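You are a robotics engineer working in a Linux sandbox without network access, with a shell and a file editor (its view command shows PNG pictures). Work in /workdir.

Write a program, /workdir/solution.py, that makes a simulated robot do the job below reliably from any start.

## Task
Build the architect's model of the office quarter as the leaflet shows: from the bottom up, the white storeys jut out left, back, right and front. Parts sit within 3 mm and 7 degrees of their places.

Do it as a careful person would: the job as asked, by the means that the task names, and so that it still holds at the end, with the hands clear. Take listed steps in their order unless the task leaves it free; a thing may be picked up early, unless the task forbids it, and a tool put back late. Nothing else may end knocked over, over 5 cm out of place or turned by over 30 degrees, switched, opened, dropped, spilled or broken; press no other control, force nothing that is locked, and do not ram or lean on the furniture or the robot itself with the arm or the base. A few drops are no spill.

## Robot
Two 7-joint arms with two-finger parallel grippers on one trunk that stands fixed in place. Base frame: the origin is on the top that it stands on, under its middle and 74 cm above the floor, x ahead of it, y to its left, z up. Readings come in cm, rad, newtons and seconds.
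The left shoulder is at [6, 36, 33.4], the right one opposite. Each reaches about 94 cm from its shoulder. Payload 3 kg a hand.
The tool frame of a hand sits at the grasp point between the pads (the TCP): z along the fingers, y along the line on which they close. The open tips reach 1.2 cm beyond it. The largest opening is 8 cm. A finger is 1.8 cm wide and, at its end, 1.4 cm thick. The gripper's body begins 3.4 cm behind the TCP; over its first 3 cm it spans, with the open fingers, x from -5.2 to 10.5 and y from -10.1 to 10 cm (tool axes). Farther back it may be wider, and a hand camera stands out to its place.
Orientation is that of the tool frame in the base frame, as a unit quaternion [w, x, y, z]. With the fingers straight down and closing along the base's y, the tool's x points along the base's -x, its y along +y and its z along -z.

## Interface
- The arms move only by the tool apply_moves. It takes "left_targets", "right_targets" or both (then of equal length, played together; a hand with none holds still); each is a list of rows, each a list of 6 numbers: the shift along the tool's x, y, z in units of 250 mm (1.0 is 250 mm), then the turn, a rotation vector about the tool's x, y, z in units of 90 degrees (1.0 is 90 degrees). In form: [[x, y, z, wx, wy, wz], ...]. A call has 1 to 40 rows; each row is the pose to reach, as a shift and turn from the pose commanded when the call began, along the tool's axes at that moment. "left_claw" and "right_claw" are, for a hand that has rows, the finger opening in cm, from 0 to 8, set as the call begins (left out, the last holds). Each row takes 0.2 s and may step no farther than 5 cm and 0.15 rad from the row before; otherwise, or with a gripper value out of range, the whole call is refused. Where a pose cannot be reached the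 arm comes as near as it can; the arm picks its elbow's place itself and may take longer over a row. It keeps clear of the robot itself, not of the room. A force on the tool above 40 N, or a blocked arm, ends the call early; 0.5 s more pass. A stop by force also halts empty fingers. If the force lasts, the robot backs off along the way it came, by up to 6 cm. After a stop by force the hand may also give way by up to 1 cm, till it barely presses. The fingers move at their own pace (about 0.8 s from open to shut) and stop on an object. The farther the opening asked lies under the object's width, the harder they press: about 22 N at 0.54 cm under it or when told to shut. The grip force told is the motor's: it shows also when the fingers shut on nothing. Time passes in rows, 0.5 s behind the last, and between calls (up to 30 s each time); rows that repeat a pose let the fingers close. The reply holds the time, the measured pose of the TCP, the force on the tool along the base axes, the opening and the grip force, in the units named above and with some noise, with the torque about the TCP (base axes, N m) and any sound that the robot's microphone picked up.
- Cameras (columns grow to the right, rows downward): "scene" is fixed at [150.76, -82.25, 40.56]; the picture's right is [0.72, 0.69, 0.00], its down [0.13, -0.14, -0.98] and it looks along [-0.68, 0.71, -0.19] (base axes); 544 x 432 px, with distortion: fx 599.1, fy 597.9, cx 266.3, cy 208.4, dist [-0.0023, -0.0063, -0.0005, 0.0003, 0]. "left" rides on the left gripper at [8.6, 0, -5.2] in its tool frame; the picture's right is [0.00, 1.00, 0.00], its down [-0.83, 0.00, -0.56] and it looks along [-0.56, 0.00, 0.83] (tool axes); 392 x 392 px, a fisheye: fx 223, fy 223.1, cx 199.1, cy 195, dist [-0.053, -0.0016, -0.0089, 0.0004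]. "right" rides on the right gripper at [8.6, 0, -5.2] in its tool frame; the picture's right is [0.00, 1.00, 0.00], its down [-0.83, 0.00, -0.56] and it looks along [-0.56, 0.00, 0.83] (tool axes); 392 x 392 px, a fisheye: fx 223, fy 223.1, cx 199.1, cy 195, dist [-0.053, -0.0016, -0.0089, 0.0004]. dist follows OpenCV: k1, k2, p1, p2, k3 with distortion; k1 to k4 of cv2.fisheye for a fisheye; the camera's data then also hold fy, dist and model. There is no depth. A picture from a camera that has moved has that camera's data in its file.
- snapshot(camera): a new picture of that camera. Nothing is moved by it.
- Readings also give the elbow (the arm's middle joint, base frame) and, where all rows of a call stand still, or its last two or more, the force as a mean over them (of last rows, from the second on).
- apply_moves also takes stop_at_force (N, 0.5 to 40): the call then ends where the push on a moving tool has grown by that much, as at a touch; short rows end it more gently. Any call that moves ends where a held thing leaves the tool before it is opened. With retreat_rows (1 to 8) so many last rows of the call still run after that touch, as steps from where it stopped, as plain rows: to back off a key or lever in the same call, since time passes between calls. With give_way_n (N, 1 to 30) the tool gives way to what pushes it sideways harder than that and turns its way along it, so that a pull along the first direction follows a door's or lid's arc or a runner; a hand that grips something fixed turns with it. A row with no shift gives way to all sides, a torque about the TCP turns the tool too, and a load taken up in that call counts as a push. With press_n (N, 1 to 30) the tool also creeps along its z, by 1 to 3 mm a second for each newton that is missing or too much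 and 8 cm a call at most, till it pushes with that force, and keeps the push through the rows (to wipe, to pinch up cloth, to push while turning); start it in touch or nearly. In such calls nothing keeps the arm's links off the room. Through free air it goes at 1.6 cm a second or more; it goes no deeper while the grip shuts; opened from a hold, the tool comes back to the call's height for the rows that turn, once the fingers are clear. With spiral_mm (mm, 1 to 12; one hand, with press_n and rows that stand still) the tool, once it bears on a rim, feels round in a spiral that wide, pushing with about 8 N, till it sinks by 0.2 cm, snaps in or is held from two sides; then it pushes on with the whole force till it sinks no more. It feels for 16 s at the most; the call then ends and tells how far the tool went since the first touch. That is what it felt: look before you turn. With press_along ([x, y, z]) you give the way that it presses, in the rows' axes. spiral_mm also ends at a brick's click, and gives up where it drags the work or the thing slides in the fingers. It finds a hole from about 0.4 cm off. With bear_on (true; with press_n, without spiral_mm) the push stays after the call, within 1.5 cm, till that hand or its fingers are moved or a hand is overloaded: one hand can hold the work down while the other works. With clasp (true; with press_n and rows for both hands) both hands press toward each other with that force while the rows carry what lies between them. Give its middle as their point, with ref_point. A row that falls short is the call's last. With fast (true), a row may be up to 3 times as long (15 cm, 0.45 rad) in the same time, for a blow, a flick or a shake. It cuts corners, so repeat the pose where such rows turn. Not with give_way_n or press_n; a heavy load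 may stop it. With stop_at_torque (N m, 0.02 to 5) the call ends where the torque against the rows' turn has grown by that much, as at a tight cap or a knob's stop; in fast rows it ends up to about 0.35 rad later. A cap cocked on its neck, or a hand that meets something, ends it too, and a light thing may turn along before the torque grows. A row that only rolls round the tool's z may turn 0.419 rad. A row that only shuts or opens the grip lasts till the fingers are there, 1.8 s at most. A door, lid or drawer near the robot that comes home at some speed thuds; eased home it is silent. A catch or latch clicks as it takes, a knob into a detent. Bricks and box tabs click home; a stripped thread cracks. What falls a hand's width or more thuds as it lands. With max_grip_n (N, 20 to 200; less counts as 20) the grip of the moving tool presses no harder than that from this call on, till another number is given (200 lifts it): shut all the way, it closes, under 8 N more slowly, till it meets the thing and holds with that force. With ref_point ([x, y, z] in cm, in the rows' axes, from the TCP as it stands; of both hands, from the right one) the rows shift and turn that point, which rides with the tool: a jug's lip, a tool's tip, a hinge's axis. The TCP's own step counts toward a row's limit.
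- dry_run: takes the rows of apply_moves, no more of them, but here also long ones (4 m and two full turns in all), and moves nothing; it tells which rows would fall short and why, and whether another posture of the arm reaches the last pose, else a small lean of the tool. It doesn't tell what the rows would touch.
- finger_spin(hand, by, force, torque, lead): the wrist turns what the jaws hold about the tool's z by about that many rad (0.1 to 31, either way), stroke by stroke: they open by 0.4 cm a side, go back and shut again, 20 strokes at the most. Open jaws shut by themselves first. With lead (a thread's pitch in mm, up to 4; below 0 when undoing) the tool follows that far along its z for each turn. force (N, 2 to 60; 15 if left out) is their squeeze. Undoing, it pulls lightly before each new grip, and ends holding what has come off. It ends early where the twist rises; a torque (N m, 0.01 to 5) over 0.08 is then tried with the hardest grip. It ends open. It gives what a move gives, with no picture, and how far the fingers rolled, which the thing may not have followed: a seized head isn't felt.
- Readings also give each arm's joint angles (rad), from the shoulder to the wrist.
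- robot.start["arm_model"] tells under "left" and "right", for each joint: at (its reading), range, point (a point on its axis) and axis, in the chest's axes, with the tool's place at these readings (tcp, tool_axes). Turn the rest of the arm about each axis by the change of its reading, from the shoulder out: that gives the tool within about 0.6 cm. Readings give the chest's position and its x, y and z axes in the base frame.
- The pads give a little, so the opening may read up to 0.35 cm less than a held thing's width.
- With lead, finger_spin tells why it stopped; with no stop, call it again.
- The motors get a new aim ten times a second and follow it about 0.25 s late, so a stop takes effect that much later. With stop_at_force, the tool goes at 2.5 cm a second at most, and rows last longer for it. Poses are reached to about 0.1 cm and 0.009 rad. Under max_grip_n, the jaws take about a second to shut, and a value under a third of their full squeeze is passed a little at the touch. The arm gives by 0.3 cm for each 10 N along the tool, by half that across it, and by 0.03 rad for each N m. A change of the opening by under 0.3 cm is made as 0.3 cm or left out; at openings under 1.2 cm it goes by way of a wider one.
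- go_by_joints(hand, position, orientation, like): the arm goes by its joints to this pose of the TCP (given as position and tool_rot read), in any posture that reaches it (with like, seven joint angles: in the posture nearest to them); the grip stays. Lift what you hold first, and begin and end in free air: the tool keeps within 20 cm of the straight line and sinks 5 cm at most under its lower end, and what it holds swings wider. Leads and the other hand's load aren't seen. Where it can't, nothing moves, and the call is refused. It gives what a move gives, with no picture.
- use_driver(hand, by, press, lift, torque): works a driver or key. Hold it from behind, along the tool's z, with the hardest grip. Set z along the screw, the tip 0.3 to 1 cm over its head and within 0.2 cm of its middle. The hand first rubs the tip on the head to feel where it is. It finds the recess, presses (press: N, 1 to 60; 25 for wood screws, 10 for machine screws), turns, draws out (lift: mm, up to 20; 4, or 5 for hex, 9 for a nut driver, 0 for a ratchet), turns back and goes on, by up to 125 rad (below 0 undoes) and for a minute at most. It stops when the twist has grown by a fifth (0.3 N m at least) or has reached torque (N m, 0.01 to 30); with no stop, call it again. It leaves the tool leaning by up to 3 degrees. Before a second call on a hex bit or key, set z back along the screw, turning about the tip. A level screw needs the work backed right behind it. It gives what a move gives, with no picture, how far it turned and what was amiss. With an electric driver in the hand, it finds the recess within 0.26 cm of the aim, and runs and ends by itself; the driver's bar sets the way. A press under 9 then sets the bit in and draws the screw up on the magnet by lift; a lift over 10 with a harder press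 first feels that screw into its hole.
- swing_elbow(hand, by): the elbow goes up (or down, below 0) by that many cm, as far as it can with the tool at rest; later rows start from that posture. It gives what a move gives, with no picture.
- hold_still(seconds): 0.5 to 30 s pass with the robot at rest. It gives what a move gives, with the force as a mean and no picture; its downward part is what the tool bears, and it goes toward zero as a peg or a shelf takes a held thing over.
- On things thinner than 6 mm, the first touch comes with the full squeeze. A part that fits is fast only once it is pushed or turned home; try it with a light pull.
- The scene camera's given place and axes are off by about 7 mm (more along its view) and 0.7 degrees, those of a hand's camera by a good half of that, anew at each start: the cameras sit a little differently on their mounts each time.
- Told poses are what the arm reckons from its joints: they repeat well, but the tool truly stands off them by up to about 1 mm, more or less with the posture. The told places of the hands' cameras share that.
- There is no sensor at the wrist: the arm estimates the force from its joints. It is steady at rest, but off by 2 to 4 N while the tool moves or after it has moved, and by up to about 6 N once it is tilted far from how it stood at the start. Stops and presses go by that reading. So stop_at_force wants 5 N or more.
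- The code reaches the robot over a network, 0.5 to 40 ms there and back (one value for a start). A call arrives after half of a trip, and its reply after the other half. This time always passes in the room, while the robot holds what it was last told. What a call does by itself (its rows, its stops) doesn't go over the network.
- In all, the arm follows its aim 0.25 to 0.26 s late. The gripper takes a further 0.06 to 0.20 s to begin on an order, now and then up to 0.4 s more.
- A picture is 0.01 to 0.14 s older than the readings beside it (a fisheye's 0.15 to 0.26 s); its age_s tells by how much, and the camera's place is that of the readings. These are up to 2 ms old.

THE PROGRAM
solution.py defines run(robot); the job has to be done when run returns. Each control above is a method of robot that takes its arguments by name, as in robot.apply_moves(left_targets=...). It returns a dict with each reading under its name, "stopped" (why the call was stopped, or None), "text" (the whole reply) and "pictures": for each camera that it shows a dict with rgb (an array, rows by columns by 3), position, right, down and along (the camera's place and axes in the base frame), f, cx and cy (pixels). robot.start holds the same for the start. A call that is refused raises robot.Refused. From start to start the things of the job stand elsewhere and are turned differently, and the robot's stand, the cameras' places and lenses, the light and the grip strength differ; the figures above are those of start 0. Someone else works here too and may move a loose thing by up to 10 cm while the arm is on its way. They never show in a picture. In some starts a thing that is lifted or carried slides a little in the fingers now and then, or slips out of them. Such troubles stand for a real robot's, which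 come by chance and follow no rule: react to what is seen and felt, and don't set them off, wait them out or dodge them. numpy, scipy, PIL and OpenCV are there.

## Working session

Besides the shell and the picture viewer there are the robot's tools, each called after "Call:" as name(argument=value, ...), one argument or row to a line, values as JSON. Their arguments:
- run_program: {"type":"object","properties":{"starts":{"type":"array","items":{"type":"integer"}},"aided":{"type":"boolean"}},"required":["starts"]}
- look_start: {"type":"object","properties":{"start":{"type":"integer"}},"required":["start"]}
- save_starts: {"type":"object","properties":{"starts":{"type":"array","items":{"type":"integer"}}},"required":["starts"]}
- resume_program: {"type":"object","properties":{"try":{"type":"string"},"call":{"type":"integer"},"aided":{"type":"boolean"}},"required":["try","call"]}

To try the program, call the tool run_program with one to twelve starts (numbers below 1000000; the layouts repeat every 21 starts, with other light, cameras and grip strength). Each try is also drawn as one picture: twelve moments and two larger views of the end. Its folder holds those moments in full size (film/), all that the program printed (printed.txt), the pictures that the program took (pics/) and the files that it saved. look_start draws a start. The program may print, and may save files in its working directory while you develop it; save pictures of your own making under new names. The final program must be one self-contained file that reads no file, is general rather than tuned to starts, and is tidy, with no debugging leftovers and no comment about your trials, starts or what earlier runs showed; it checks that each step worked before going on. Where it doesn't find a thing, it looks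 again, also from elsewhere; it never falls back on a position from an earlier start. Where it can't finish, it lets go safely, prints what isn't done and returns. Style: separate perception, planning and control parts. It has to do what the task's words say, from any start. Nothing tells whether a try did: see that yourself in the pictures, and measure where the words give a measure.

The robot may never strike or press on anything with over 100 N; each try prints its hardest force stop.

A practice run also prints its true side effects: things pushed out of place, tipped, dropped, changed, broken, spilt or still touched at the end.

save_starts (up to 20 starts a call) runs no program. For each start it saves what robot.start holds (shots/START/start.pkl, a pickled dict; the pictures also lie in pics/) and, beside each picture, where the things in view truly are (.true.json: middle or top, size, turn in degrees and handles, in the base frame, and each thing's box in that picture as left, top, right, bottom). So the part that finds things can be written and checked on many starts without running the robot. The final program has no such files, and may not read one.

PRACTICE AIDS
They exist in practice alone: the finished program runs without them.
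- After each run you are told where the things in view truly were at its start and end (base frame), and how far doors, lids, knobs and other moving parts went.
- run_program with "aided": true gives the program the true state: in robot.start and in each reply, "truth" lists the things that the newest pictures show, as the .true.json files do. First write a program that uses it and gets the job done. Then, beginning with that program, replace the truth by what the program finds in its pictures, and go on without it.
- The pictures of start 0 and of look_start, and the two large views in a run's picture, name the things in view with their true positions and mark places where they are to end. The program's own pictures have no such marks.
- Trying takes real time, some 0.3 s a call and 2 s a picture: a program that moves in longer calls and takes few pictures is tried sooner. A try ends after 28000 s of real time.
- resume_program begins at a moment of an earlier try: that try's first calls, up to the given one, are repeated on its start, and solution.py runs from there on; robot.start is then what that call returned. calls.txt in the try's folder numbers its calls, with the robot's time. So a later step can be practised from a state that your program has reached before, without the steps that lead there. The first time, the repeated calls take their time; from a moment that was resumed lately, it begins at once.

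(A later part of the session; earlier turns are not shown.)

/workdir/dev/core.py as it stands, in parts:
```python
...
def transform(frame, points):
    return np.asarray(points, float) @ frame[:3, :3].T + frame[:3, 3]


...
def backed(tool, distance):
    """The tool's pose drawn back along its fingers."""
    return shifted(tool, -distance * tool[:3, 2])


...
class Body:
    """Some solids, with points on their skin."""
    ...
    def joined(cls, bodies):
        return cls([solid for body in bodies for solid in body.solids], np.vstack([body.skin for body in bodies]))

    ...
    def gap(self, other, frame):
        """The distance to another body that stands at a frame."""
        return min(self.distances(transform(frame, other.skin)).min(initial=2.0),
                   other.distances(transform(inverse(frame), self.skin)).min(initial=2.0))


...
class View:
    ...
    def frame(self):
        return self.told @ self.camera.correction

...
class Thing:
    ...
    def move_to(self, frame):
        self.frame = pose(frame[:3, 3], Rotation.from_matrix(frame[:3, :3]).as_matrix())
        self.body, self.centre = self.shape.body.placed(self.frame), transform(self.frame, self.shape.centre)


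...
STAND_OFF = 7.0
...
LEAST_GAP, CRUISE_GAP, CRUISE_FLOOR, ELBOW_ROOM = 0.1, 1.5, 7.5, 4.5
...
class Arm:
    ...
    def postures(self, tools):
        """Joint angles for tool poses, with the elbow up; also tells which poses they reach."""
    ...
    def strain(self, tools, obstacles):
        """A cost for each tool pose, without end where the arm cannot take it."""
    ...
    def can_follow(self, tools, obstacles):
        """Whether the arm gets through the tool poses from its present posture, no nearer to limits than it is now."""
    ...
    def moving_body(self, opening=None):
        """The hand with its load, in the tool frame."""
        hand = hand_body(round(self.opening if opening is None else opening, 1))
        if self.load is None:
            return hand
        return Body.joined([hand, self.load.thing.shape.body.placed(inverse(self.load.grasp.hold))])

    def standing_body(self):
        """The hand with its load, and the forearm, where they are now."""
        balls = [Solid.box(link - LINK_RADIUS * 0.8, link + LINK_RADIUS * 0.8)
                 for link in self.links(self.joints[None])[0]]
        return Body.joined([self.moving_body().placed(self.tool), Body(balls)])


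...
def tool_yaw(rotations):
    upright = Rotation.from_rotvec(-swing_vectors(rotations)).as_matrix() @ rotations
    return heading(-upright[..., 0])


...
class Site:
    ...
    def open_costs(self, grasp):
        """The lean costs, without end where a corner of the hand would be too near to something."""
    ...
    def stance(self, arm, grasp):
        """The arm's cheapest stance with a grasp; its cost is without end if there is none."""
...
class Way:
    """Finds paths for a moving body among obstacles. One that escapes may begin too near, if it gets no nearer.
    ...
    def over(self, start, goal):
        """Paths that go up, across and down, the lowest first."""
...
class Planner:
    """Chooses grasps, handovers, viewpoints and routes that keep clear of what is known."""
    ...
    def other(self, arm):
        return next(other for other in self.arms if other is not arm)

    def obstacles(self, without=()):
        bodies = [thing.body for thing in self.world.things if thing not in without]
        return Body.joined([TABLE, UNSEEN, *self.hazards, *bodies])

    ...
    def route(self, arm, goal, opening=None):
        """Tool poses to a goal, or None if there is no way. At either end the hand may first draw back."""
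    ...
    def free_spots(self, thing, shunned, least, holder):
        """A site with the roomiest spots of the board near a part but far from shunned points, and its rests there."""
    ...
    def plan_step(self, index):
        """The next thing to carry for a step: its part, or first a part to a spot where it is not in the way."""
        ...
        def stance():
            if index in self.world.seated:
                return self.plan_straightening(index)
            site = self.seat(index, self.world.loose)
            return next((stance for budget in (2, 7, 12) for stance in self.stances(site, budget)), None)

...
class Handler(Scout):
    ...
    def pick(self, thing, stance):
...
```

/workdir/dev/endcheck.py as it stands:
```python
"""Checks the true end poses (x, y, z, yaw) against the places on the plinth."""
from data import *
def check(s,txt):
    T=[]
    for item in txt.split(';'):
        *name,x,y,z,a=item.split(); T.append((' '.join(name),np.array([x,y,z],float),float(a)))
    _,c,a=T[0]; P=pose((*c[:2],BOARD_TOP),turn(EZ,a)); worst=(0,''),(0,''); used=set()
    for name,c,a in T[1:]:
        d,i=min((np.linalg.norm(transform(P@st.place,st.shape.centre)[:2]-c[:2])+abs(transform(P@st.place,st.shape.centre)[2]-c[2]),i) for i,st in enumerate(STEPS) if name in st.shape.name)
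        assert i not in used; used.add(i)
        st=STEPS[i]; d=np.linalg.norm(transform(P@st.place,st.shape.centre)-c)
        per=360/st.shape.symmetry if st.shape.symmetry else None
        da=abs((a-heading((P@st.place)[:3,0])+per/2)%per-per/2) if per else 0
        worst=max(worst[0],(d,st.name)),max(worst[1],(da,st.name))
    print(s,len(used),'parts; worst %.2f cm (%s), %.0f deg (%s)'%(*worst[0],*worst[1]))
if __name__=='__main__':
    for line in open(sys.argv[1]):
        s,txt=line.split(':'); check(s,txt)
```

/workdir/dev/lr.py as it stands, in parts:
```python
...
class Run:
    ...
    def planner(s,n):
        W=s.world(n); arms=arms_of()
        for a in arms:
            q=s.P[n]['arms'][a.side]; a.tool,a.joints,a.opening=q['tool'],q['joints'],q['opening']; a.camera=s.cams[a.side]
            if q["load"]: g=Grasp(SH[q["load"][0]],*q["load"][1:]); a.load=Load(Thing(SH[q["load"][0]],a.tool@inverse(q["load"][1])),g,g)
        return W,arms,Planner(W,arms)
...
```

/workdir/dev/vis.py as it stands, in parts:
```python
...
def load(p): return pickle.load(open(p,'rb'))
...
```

```bash
cd /workdir; cat > dev/end028.txt <<'E'
1038: plinth 49.2 8.0 2.2 88; lobby 45.5 2.2 4.2 -92; storey 45.5 0.9 6.5 -92; storey 45.6 3.6 11.3 88; storey 44.3 2.3 8.9 178; storey 46.8 2.2 13.6 -2; garden 45.5 2.3 15.6 -2; top 45.5 2.4 17.3 178; spire 45.5 2.4 20.4 1; wing 43.5 15.0 4.1 -92; wing 43.6 15.0 6.1 -92; solar 43.5 15.0 7.5 -92; hall 55.0 15.6 4.2 62; dome 55.1 15.6 6.4 0; bridge 54.2 7.8 3.3 -92; tree 52.2 -2.1 4.1 0
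1043: plinth 49.0 12.0 2.2 90; lobby 45.5 6.0 4.2 -180; storey 45.4 7.3 11.3 90; storey 46.7 6.0 13.6 0; storey 44.2 6.0 8.9 180; storey 45.5 4.7 6.5 -90; garden 45.4 6.0 15.6 90; top 45.3 6.0 17.3 -90; spire 45.3 6.0 20.4 0; wing 43.0 18.8 4.1 90; wing 43.0 18.7 6.1 -90; solar 43.0 18.7 7.5 -90; hall 54.5 19.8 4.2 0; dome 54.5 19.8 6.4 0; bridge 54.0 12.0 3.3 90; tree 52.4 2.0 4.1 0
1048: plinth 49.0 12.8 2.2 90; lobby 45.5 6.8 4.2 90; storey 45.6 8.1 11.3 90; storey 45.6 5.5 6.5 -89; storey 44.3 6.8 8.9 -180; storey 46.9 6.9 13.6 0; garden 45.6 6.8 15.6 0; top 45.7 6.8 17.3 90; spire 45.7 6.8 20.4 0; wing 43.0 19.6 4.1 -90; wing 43.1 19.6 6.1 90; solar 43.1 19.5 7.5 90; hall 54.5 20.6 4.2 0; dome 54.6 20.6 6.4 0; bridge 54.0 12.8 3.3 90; tree 52.4 2.8 4.1 0
1049: plinth 49.2 9.1 2.2 89; lobby 45.6 3.2 4.2 89; storey 44.3 3.3 8.9 178; storey 45.6 1.9 6.5 -91; storey 46.9 3.2 13.6 -1; storey 45.6 4.6 11.3 88; garden 45.6 3.2 15.6 89; top 45.7 3.2 17.3 -91; spire 45.7 3.1 20.4 0; wing 43.4 16.0 6.1 -91; wing 43.4 16.0 4.1 -91; solar 43.4 16.0 7.5 -91; hall 54.9 16.7 4.2 0; dome 54.9 16.7 6.4 0; bridge 54.3 9.0 3.3 89; tree 49.0 16.1 4.1 0
E
cd dev; python3 endcheck.py end028.txt; cd ..; for d in runs/028_*; do echo -n "$d "; grep "confirm tree" $d/log.txt | awk '{k=$5" "$6; v[k]=$8" "$9} END{for(i=1;i<=4;i++) printf "%s  ", v["tree "i]; print ""}'; done; cat dev/t_post.py dev/post.py
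```

```text
1038 15 parts; worst 0.27 cm (tower top), 0 deg (storey jutting left)
1043 15 parts; worst 0.20 cm (tower top), 0 deg (storey jutting left)
1048 15 parts; worst 0.20 cm (tower top), 1 deg (storey jutting left)
1049 15 parts; worst 0.15 cm (storey jutting right), 1 deg (storey jutting right)
runs/028_start1038 [0.04 1.02]  [0.06 0.74]  [0.08 0.78]  [0.06 1.74]  
runs/028_start1039 [0.06 0.45]  [0.09 4.13]  [0.09 1.28]  [0.1 2.51]  
runs/028_start1040 [0.05 2.18]  [0.05 0.82]  [0.05 1.89]  [0.05 2.29]  
runs/028_start1041 [0.07 1.49]  [0.07 1.62]  [0.06 2.28]  [0.07 2.21]  
runs/028_start1042 [0.04 1.96]  [0.05 0.31]  [0.07 1.32]  [0.04 2.31]  
runs/028_start1043 [0.06 1.73]  [0.08 1.28]  [0.05 1.72]  [0.05 1.71]  
runs/028_start1044 [0.05 0.31]  [0.11 2.11]  [0.04 1.43]  [0.11 1.81]  
runs/028_start1045 [0.04 2.2  [0.07 0.55]  [0.08 0.32]  [0.08 2.47]  
runs/028_start1046 [0.06 1.55]  [0.03 0.89]  [0.1 1.39]  [0.11 1.51]  
runs/028_start1047 [0.1 3.76]  [0.11 5.71]  [0.07 2.98]  [0.08 3.25]  
runs/028_start1048 [0.08 2.29]  [0.07 2.93]  [0.06 2.18]  [0.09 1.67]  
runs/028_start1049 [0.03 2.29]  [0.04 1.63]  [0.06 0.7  [0.05 0.54]  
from post import *
R={1018:((47.6,9.3,-3),(47.6,9.3,-3)),1019:((49,12.8,90),(48.7,12.3,88)),1020:((48.5,10.9,90),(48.6,10.9,90)),1021:((49,12.8,90),)*2,1022:((48.9,12,90),(49,12,90)),1023:((51.4,9.2,-91),)*2,1024:((48.3,15.4,90),(48.4,15.4,90)),1025:((49,12.8,90),(47.8,12.5,85)),1026:((49,12.8,90),)*2,1027:((49,12.8,90),)*2}
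if __name__=='__main__':
  for s in (map(int,sys.argv[1:]) if sys.argv[1:] else R):
    p=Post('021_start%d'%s,R[s][0]); W=p.world(R[s][1])
    n=len(p.files); V=[p.view(i) for i in range(n-9,n)]
    V=[v for v in V if v.eye[2]>12 and p.register(v,W).score>.25]
    print(s,len(V),'views')
    for name,off,tilt,sc,seen,_ in p.trees(V,W): print('   ',name,'crown off',off.round(2),'|xy| %.2f'%np.hypot(*off[:2]),'tilt %.1f score %.2f seen %.0f'%(tilt,sc,seen))
"""Offline measurement of a clean run from its pics/."""
from data import *
import json
from PIL import Image
def load_pic(f):
    p=json.load(open(f[:-4]+'.json')); p={k:(np.array(v) if isinstance(v,list) else v) for k,v in p.items()}
    p['rgb']=np.array(Image.open(f).convert('RGB')); return p
class Post:
    def __init__(s,d,plinth0):
        s.d='/workdir/runs/'+d; s.cams={'left':Camera(),'right':Camera()}
        s.files=[f for f in sorted(glob.glob(s.d+'/pics/*.png')) if not os.path.basename(f).startswith('000')]
        s.P0=pose((*plinth0[:2],BOARD_TOP),turn(EZ,plinth0[2]))
        V=[s.view(i) for i in range(32)]
        good=[]
        for v in V:
            d=s.P0[:3,3]-v.eye
            if degrees_between(d,v.frame[:3,2])<22 and np.linalg.norm(d)<32: good.append(v)
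        for c in s.cams.values(): c.take_white(s.P0,good)
        s.P0=calibrate(s.P0,good,[])
        for c in s.cams.values(): c.take_white(s.P0,good)
    def view(s,i,opening=8.0):
        f=s.files[i]; p=load_pic(f); side=f[:-4].split('_')[-1]
        axes=Rotation.from_matrix(np.c_[p['right'],p['down'],p['along']]).as_matrix()
        tool=pose(p['position'],axes)@inverse(CAMERA_MOUNT)
        v=View(p,s.cams[side],tool,opening); v.pic=p; v.name=os.path.basename(f)[:-4]; return v
    def world(s,plinth,upto=len(STEPS)):
        W=World(); W.plinth=Thing(PLINTH,pose((*plinth[:2],BOARD_TOP),turn(EZ,plinth[2])))
        for i in range(upto): W.seated[i]=Thing(STEPS[i].shape,W.place(i))
        return W
    def register(s,v,W):
        """Moves the view so that the plinth fits."""
        r=fit(PLINTH,W.plinth.frame,[v],W.solids(W.plinth),belief((0.4,0.4,0.15),(0.2,0.2,1.5)))
        ch=W.plinth.frame@inverse(r.frame); v.told=ch@v.told; v.blockers=[b.placed(ch) for b in v.blockers]
        return r
    def trees(s,V,W):
        out=[]
        for i in range(len(STEPS)):
            if STEPS[i].shape is TREE and i in W.seated:
                t=W.seated[i]; r=W.track(t,V); r=fit(TREE,r.frame,V,W.solids(t),belief((.3,.3,.1),(8,8,5)),(3,2,2))
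                off=transform(inverse(W.place(i))@r.frame,TREE.anchor)-TREE.anchor
                out.append((STEPS[i].name,off,degrees_between(r.frame[:3,2],EZ),r.score,r.seen,r.frame))
        return out
```

```bash
cd /workdir; for d in runs/028_*; do echo -n "$d "; for k in "lobby block" "storey jutting front" "roof garden" "tower top" spire "solar roof" dome footbridge; do grep "confirm $k" $d/log.txt | tail -1 | sed 's/.*True \[//; s/.*False \[/F/; s/ .*//' | tr '\n' ' '; done; echo; done; awk '/==== step 16/{f=1} f' runs/028_start1038/log.txt | cut -c1-170 | head -70
```

```text
runs/028_start1038 0.03 0.05 0.05 0.11 0.16 0.22 0.07 0.04 
runs/028_start1039 0.03 0.08 0.07 0.15 0.24 0.1 0.08 0.08 
runs/028_start1040 0.03 0.02 0.01 0.05 0.13 0.17 0.08 0.08 
runs/028_start1041 0.03 0.07 0.1 0.07 0.13 0.08 0.09 0.1 
runs/028_start1042 0.04 0.07 0.04 0.02 0.11 0.13 0.07 0.07 
runs/028_start1043 0.02 0.07 0.13 0.1 0.2 0.15 0.05 0.09 
runs/028_start1044 0.03 0.03 0.02 0.08 0.14 0.07 0.07 0.09 
runs/028_start1045 0.07 0.09 0.2 0.07 0.21 0.08 0.06 0.09 
runs/028_start1046 0.02 0.05 0.05 0.06 0.17 0.15 0.12 0.1 
runs/028_start1047 0.04 0.04 0.07 0.03 0.08 0.1 0.07 0.1 
runs/028_start1048 0.04 0.13 0.09 0.12 0.21 0.13 0.1 0.1 
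runs/028_start1049 0.03 0.13 0.09 0.11 0.11 0.05 0.07 0.11 
[1248 c432 p123] ==== step 16 tower top
[1257 c432 p123] PLAN tower top cost 6.8 seats True 4.6s
      pick right c4.5 tcp [ 39.98 -12.13   2.74] lean 30 yaw -30 w3.4 o5.2 hold [1.56 0.   1.83]
      drop right c2.3 tcp [47.04  2.1  17.93] lean 30 yaw -3 w3.4 o5.2 hold [1.56 0.   1.83]
[1262 c434 p124]   track tower top score 0.64 (was 0.40) seen 36 moved [ 0.08 -0.04  0.01  0.02  0.02 -0.07] 
[1265 c436 p124]   feel False left to go [-0.01 -0.03  0.02] F [ 1.2 -2.  -0.1] 
[1267 c437 p124]   closed True 3.38 31.2
[1280 c440 p125]   held tower top score 0.49 moved(tool) [ 0.01  0.01 -0.05] [ 0.12  0.04 -0.03] 
[1285 c442 p126]   held tower top score 0.46 moved(tool) [ 0.01 -0.   -0.01] [ 0.12 -0.19 -0.04] 
[1285 c442 p126]   plinth True 0.49 seen 135 [49.29  7.98  0.89] lean 0.0 yaw 87.5
[1285 c442 p126]   track roof garden score 0.46 (was 0.61) seen 22 moved [-0.01  0.02  0.01 -0.02  0.03 -0.43] 
[1287 c443 p126]   feel False left to go [-0.02  0.03  0.04] F [ 0.4 -1.7  1.8] load [45.55  2.11 17.56] lean 0.1 yaw -2.5
[1297 c444 p126]    stopped: stopped in row 13 (right hand): the force on the tool change ..  as was asked; the commanded pose now lies on the row's line, as far along as
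[1297 c444 p126]   feel True left to go [-0.06 -0.03 -0.36] F [ 0.9 -0.5  2.1] load [45.59  2.17 16.15] lean 0.1 yaw -2.5
[1297 c444 p126]   lower 0.06 
[1297 c444 p126]   stands_home True [-0.06 -0.03 -0.06] 0.1
[1297 c444 p126]   relieved (0.0,) F 2.1
[1301 c447 p127]   plinth True 0.42 seen 182 [49.24  7.98  0.88] lean 0.0 yaw 87.4
[1301 c447 p127]   track tower top score 0.62 (was 0.40) seen 36 moved [ 0.05 -0.03  0.02 -0.    0.04 -0.18] 
[1301 c447 p127]   confirm tower top True [0.11 0.17]
[1301 c447 p127] ==== step 17 spire
[1301 c447 p127] PLAN spire cost 2.5 seats True 0.1s
      pick left c2.1 tcp [63.05  5.58  3.5 ] lean 2 yaw -9 w1.4 o3.2 hold [-0.    0.    2.58]
      drop left c0.4 tcp [45.58  2.15 20.16] lean 0 yaw -48 w1.4 o3.2 hold [-0.    0.    2.58]
[1307 c450 p128]   track spire score 0.54 (was 0.46) seen 49 moved [-0.01  0.08 -0.   -0.97 -0.85  0.  ] 
[1309 c452 p128]   feel False left to go [-0.03 -0.01  0.05] F [1.5 0.9 0.7] 
[1309 c453 p129]   track spire score 0.54 (was 0.46) seen 105 moved [-0.    0.    0.01 -0.36 -0.16  0.04] 
[1311 c455 p129]   feel False left to go [-0.02 -0.   -0.06] F [0.2 0.2 0.4] 
[1312 c456 p129]   closed True 1.3 27.9
[1320 c459 p130]   held spire score 0.32 moved(tool) [-0.06 -0.01 -0.03] [ 0.36 -1.6  -0.  ] 
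[1323 c461 p131]   held spire score 0.31 moved(tool) [-0.02 -0.   -0.01] [-0.01 -1.18  0.01] 
[1323 c461 p131]   plinth True 0.48 seen 187 [49.27  8.07  0.88] lean 0.0 yaw 87.4
[1323 c461 p131]   track tower top score 0.36 (was 0.40) seen 68 moved [-0.04 -0.03  0.01  0.08 -0.07  0.17] 
[1324 c462 p131]   feel False left to go [ 0.03 -0.02  0.03] F [ 1.  -0.8  0.8] load [45.56  2.22 19.28] lean 0.3 yaw -47.7
[1334 c463 p131]   feel False left to go [-0.03  0.06 -0.26] F [ 0.  -0.7  6.8] load [45.61  2.15 17.54] lean 0.0 yaw -47.7
[1334 c463 p131]   lower -0.04 
[1334 c463 p131]   stands_home True [-0.03  0.06  0.04] 0.0
[1338 c464 p131]   relieved (0.12,) F 1.1
[1342 c467 p132]   plinth True 0.50 seen 190 [49.28  8.06  0.87] lean 0.0 yaw 87.4
[1342 c467 p132]   track spire score 0.41 (was 0.46) seen 42 moved [-0.05  0.1  -0.   -0.66 -0.14  0.08] 
[1342 c467 p132]   confirm spire True [0.08 0.68]
[1342 c467 p132] ==== check_model
[1358 c476 p136]   plinth True 0.45 seen 810 [49.21  8.01  0.9 ] lean 0.0 yaw 87.5
[1358 c476 p136]   track solar roof score 0.47 (was 0.63) seen 352 moved [-0.01 -0.11  0.02 -0.06 -0.22  0.03] 
[1358 c476 p136]   confirm solar roof True [0.22 0.29]
[1358 c476 p136]   track dome score 0.65 (was 0.67) seen 123 moved [-0.03 -0.02  0.    0.03 -0.01  0.03] 
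[1358 c476 p136]   confirm dome True [0.07 0.09]
[1358 c476 p136]   track footbridge score 0.43 (was 0.47) seen 114 moved [-0.02 -0.   -0.01 -0.01  0.19  0.02] 
[1358 c476 p136]   confirm footbridge True [0.04 0.49]
[1358 c476 p136]   track tree score 0.50 (was 0.61) seen 79 moved [-0.04  0.02 -0.01  0.71  0.24 -0.09] 
[1358 c476 p136]   confirm tree 1 True [0.04 1.02]
[1358 c476 p136]   track tree score 0.56 (was 0.56) seen 80 moved [ 0.02  0.01 -0.   -0.14 -0.48  0.06] 
[1358 c476 p136]   confirm tree 2 True [0.06 0.74]
[1358 c476 p136]   track tree score 0.57 (was 0.60) seen 64 moved [ 0.01 -0.01 -0.01 -0.28 -0.28  0.09] 
[1358 c476 p136]   confirm tree 3 True [0.08 0.78]
[1359 c476 p136]   track tree score 0.55 (was 0.45) seen 74 moved [ 0.05 -0.   -0.01 -0.35 -0.46  0.03] 
[1359 c476 p136]   confirm tree 4 True [0.06 1.74]
[1359 c476 p136]   track spire score 0.42 (was 0.46) seen 97 moved [ 0.08  0.19  0.02 -0.91  0.37  0.34] 
[1359 c476 p136]   confirm spire True [0.29 1.59]
[1359 c476 p136] INSPECT spire
[1371 c483 p138]   elbow left [-0.31 -0.22 -0.    2.4   0.    0.97 -1.88]
[1375 c485 p139]   plinth True 0.48 seen 503 [49.25  8.03  0.84] lean 0.0 yaw 87.5
[1375 c485 p139]   track spire score 0.31 (was 0.46) seen 156 moved [-0.1  -0.11  0.01  1.23 -0.55  0.02] 
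[1375 c485 p139]   confirm spire True [0.16 0.47]
[1375 c485 p139] TROUBLE the job ends None
[1377 c486 p139] end
```

```bash
cd /workdir; sed -n '/^def make_top/,/^$/p;/^def make_garden/,/^$/p;/^def block/,/^$/p' src/2_kit.py; sed -n 172,215p src/2_kit.py; sed -n 376,413p src/2_kit.py
```

```text
def make_garden():
    return make_block("roof garden", (5, 5, 1.6), "green", 4).finish()

def make_top():
    shape = make_block("tower top", (3.4, 3.4, 2.4), "yellow", 4, stud=None, windows=(1.2, 1, "glass"))
    shape.add_disc((0, 0, 2.4), HOLE_RADIUS, "hole", "yellow")
    return shape.finish()

    def symmetries(self):
        """The turns about its own z that leave the shape as it is."""
        return np.array([pose(rotation=rotation) for rotation in yaws(360 / (self.symmetry or 24))])


STUD_HEIGHT = 0.7
STUD, LONG_STUD = (0.75, 0.75), (2.5, 0.75)
BOARD_TOP, RACK_TOP, PLINTH_TOP = 0.9, 2.4, 1.8
TOWER_SITE, WING_SITE, HALL_SITE, BRIDGE_SITE = (-6.0, 3.5), (6.8, 6.0), (7.8, -5.5), (0.0, -5.0)
TREE_SITES = [(7.0, 0.4), (-10.0, -7.4), (-10.0, -3.4), (-5.8, -7.4)]
PEG_RADIUS, HOLE_RADIUS = 0.27, 0.3
PEG_TIP = [(0.14, 0), (0.23, 0.14), (PEG_RADIUS, 0.35)]
TREE_DEPTH, BRIDGE_DEPTH, SPIRE_DEPTH = 1.1, 1.1, 0.9
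LEAFLET_LEAN, LEAFLET_FOOT = turn(EX, -30), 0.68


def make_block(name, size, paint, symmetry, stud=STUD, socket=STUD, windows=None, jut=0.0):
    """A block with its socket at the origin; it juts out along x by so much more than the other way.

    Its windows are given as the height that they fill, the number of rows and their paint.
    """
    shape = Shape(name, symmetry)
    half = np.array(size[:2]) / 2
    low, high = (jut / 2 - half[0], -half[1], 0), (jut / 2 + half[0], half[1], size[2])
    shape.add_box(low, high, paint, glazed=windows[0] if windows else 0)
    if windows:
        shape.add_windows((jut / 2, 0, 0), half, *windows, paint)
    shape.add_socket(np.add(socket, 0.07), paint)
    if stud:
        shape.add_stud((0, 0, size[2]), stud, paint)
    for axis, closing in enumerate(np.eye(3)):
        offsets = [[0] if other in (axis, 2)
                   else [step for step in (0, -1.2, 1.2, -2.4, 2.4) if abs(step) < half[other] - 0.4]
                   for other in range(3)]
        shape.grips += [Grip(shape.solids[0].centre + offset, closing, size[axis],
                             0.4 * np.linalg.norm(offset) + (axis == 2), (0, 0.4, 0.8))
                        for offset in itertools.product(*offsets) if size[axis] < 7]
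    return shape


def make_storey():
    return make_block("storey", (7.6, 5, 2.4), "white", 1, windows=(2.4, 2, "glass"), jut=2.6).finish()



# The parts that stand in holes, and how deep.
SINKING = {TREE: TREE_DEPTH, BRIDGE: BRIDGE_DEPTH, SPIRE: SPIRE_DEPTH}

# A step of the leaflet: the part's place in the plinth's frame (x to the right, y to the back),
# the index of the step whose part carries it, and how far it sinks over a stud or into a hole.
Step = namedtuple("Step", "name shape place carrier depth")


def leaflet_steps():
    steps = []

    def stack(site, layers):
        height, carrier = PLINTH_TOP, None
        for name, shape, yaw in layers:
            place = pose((*site, height - SINKING.get(shape, 0)), turn(EZ, yaw))
            steps.append(Step(name, shape, place, carrier, SINKING.get(shape, STUD_HEIGHT)))
            height, carrier = height + shape.solids[0].corners[:, 2].max(), len(steps) - 1

    stack(WING_SITE, [("lower wing floor", WING, 0), ("upper wing floor", WING, 0), ("solar roof", ROOF, 0)])
    stack(HALL_SITE, [("round hall", HALL, 0), ("dome", DOME, 0)])
    stack(BRIDGE_SITE, [("footbridge", BRIDGE, 0)])
    for number, site in enumerate(TREE_SITES, 1):
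        stack(site, [(f"tree {number}", TREE, 0)])
    stack(TOWER_SITE, [("lobby block", LOBBY, 0),
                       ("storey jutting left", STOREY, 180), ("storey jutting back", STOREY, 90),
                       ("storey jutting right", STOREY, 0), ("storey jutting front", STOREY, -90),
                       ("roof garden", GARDEN, 0), ("tower top", TOP, 0), ("spire", SPIRE, 0)])
    return steps


STEPS = leaflet_steps()

# The parts by kind, from the plainest to tell apart to the hardest.
KIT = {shape: sum(step.shape is shape for step in STEPS)
       for shape in (WING, ROOF, DOME, BRIDGE, TOP, GARDEN, TREE, LOBBY, HALL, STOREY, SPIRE)}
```

```bash
cd /workdir/dev; cat > t_x.py <<'E'
from scene import *
r=Run('028_start1047')
W,arms,P=r.planner(129); arm=arms[1]; th=arm.load.thing; th.move_to(arm.load_frame)
print(th.centre,[ (t.shape.name,t.centre.round(0)) for t in W.loose])
site=P.free_spots(th,(),LEAST_GAP,arm)
c=np.array([transform(f,th.shape.centre) for f in site.frames]); print(np.unique(c[:,:2].round(0),axis=0), site.costs.min())
g=arm.load.grasp; oc=site.open_costs(g); print(np.isfinite(oc).sum())
v=np.flatnonzero(np.isfinite(oc)); tools=site.frames[v]@g.hold
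print(arm.strain(tools,site.obstacles).round(1)); print(site.stance(arm,g).cost)
print('----')
W,arms,P=r.planner(173); arm=arms[0]; print(arm.tool[:3,3],[(t.shape.name,t.centre.round(1)) for t in W.loose], r.P[173]['caller'])
W,arms2,P2=r.planner(174); print([(t.shape.name,t.centre.round(1),t.frame[:3,2].round(2)) for t in W.loose]); P=Planner(W,arms)
p=P.plan_step(16); print(p.cost,p.pick.arm.side)
arm=p.pick.arm; goal=backed(p.pick.frame@p.pick.grasp.hold,STAND_OFF); print(goal[:3,3],tool_yaw(goal[:3,:3]))
for a in arms: a.tool=a.commanded=a.parking; a.joints=a.postures(a.tool[None])[0][0]
print(P.route(arm,goal,8.0) is None)
obst=Body.joined([P.obstacles(),P.other(arm).standing_body()]); way=Way(arm.moving_body(8.0),obst,False)
print('gap',obst.gap(way.body,goal))
for tools in itertools.islice(way.over(arm.tool,goal),8): print(len(tools),max(t[2,3] for t in tools),arm.can_follow(tools+[goal],obst))
E
python3 t_x.py
```

```text
[45.543  5.571  8.292] [('tower top', array([ 40., -21.,   2.])), ('roof garden', array([49., -7.,  2.])), ('storey', array([57., -7.,  2.])), ('storey', array([ 58., -18.,   2.])), ('storey', array([ 49., -18.,   2.])), ('spire', array([69., 11.,  4.]))]
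[[47. 31.]
 [56. 31.]
 [62. 37.]] 17.288507727603367
23
[inf inf inf inf inf inf inf inf inf inf inf inf inf inf inf inf inf inf inf inf inf inf inf]
inf
----
[49.98 50.   30.42] [('spire', array([69.5, 10.6,  3.7])), ('tower top', array([44.4,  7.1, 17.7]))] ['<module>', 'run', 'run', 'run', 'build', 'work_through', 'check_model', 'look_around', 'look']
[('spire', array([69.5, 10.6,  3.7]), array([-0.03,  0.  ,  1.  ])), ('tower top', array([44.4,  7.1, 17.7]), array([-0.25,  0.1 ,  0.96]))]
1.8489825716186552 right
[42.572  7.804 24.716] 153.6063119543625
False
gap 2.0
15 30.264668904545584 True
43 30.358000694514146 False
17 30.324192714069394 True
45 30.376473600918086 False
18 30.3837165235932 True
46 30.39494650732203 False
21 32.21609399091455 True
49 32.21609399091455 False
```

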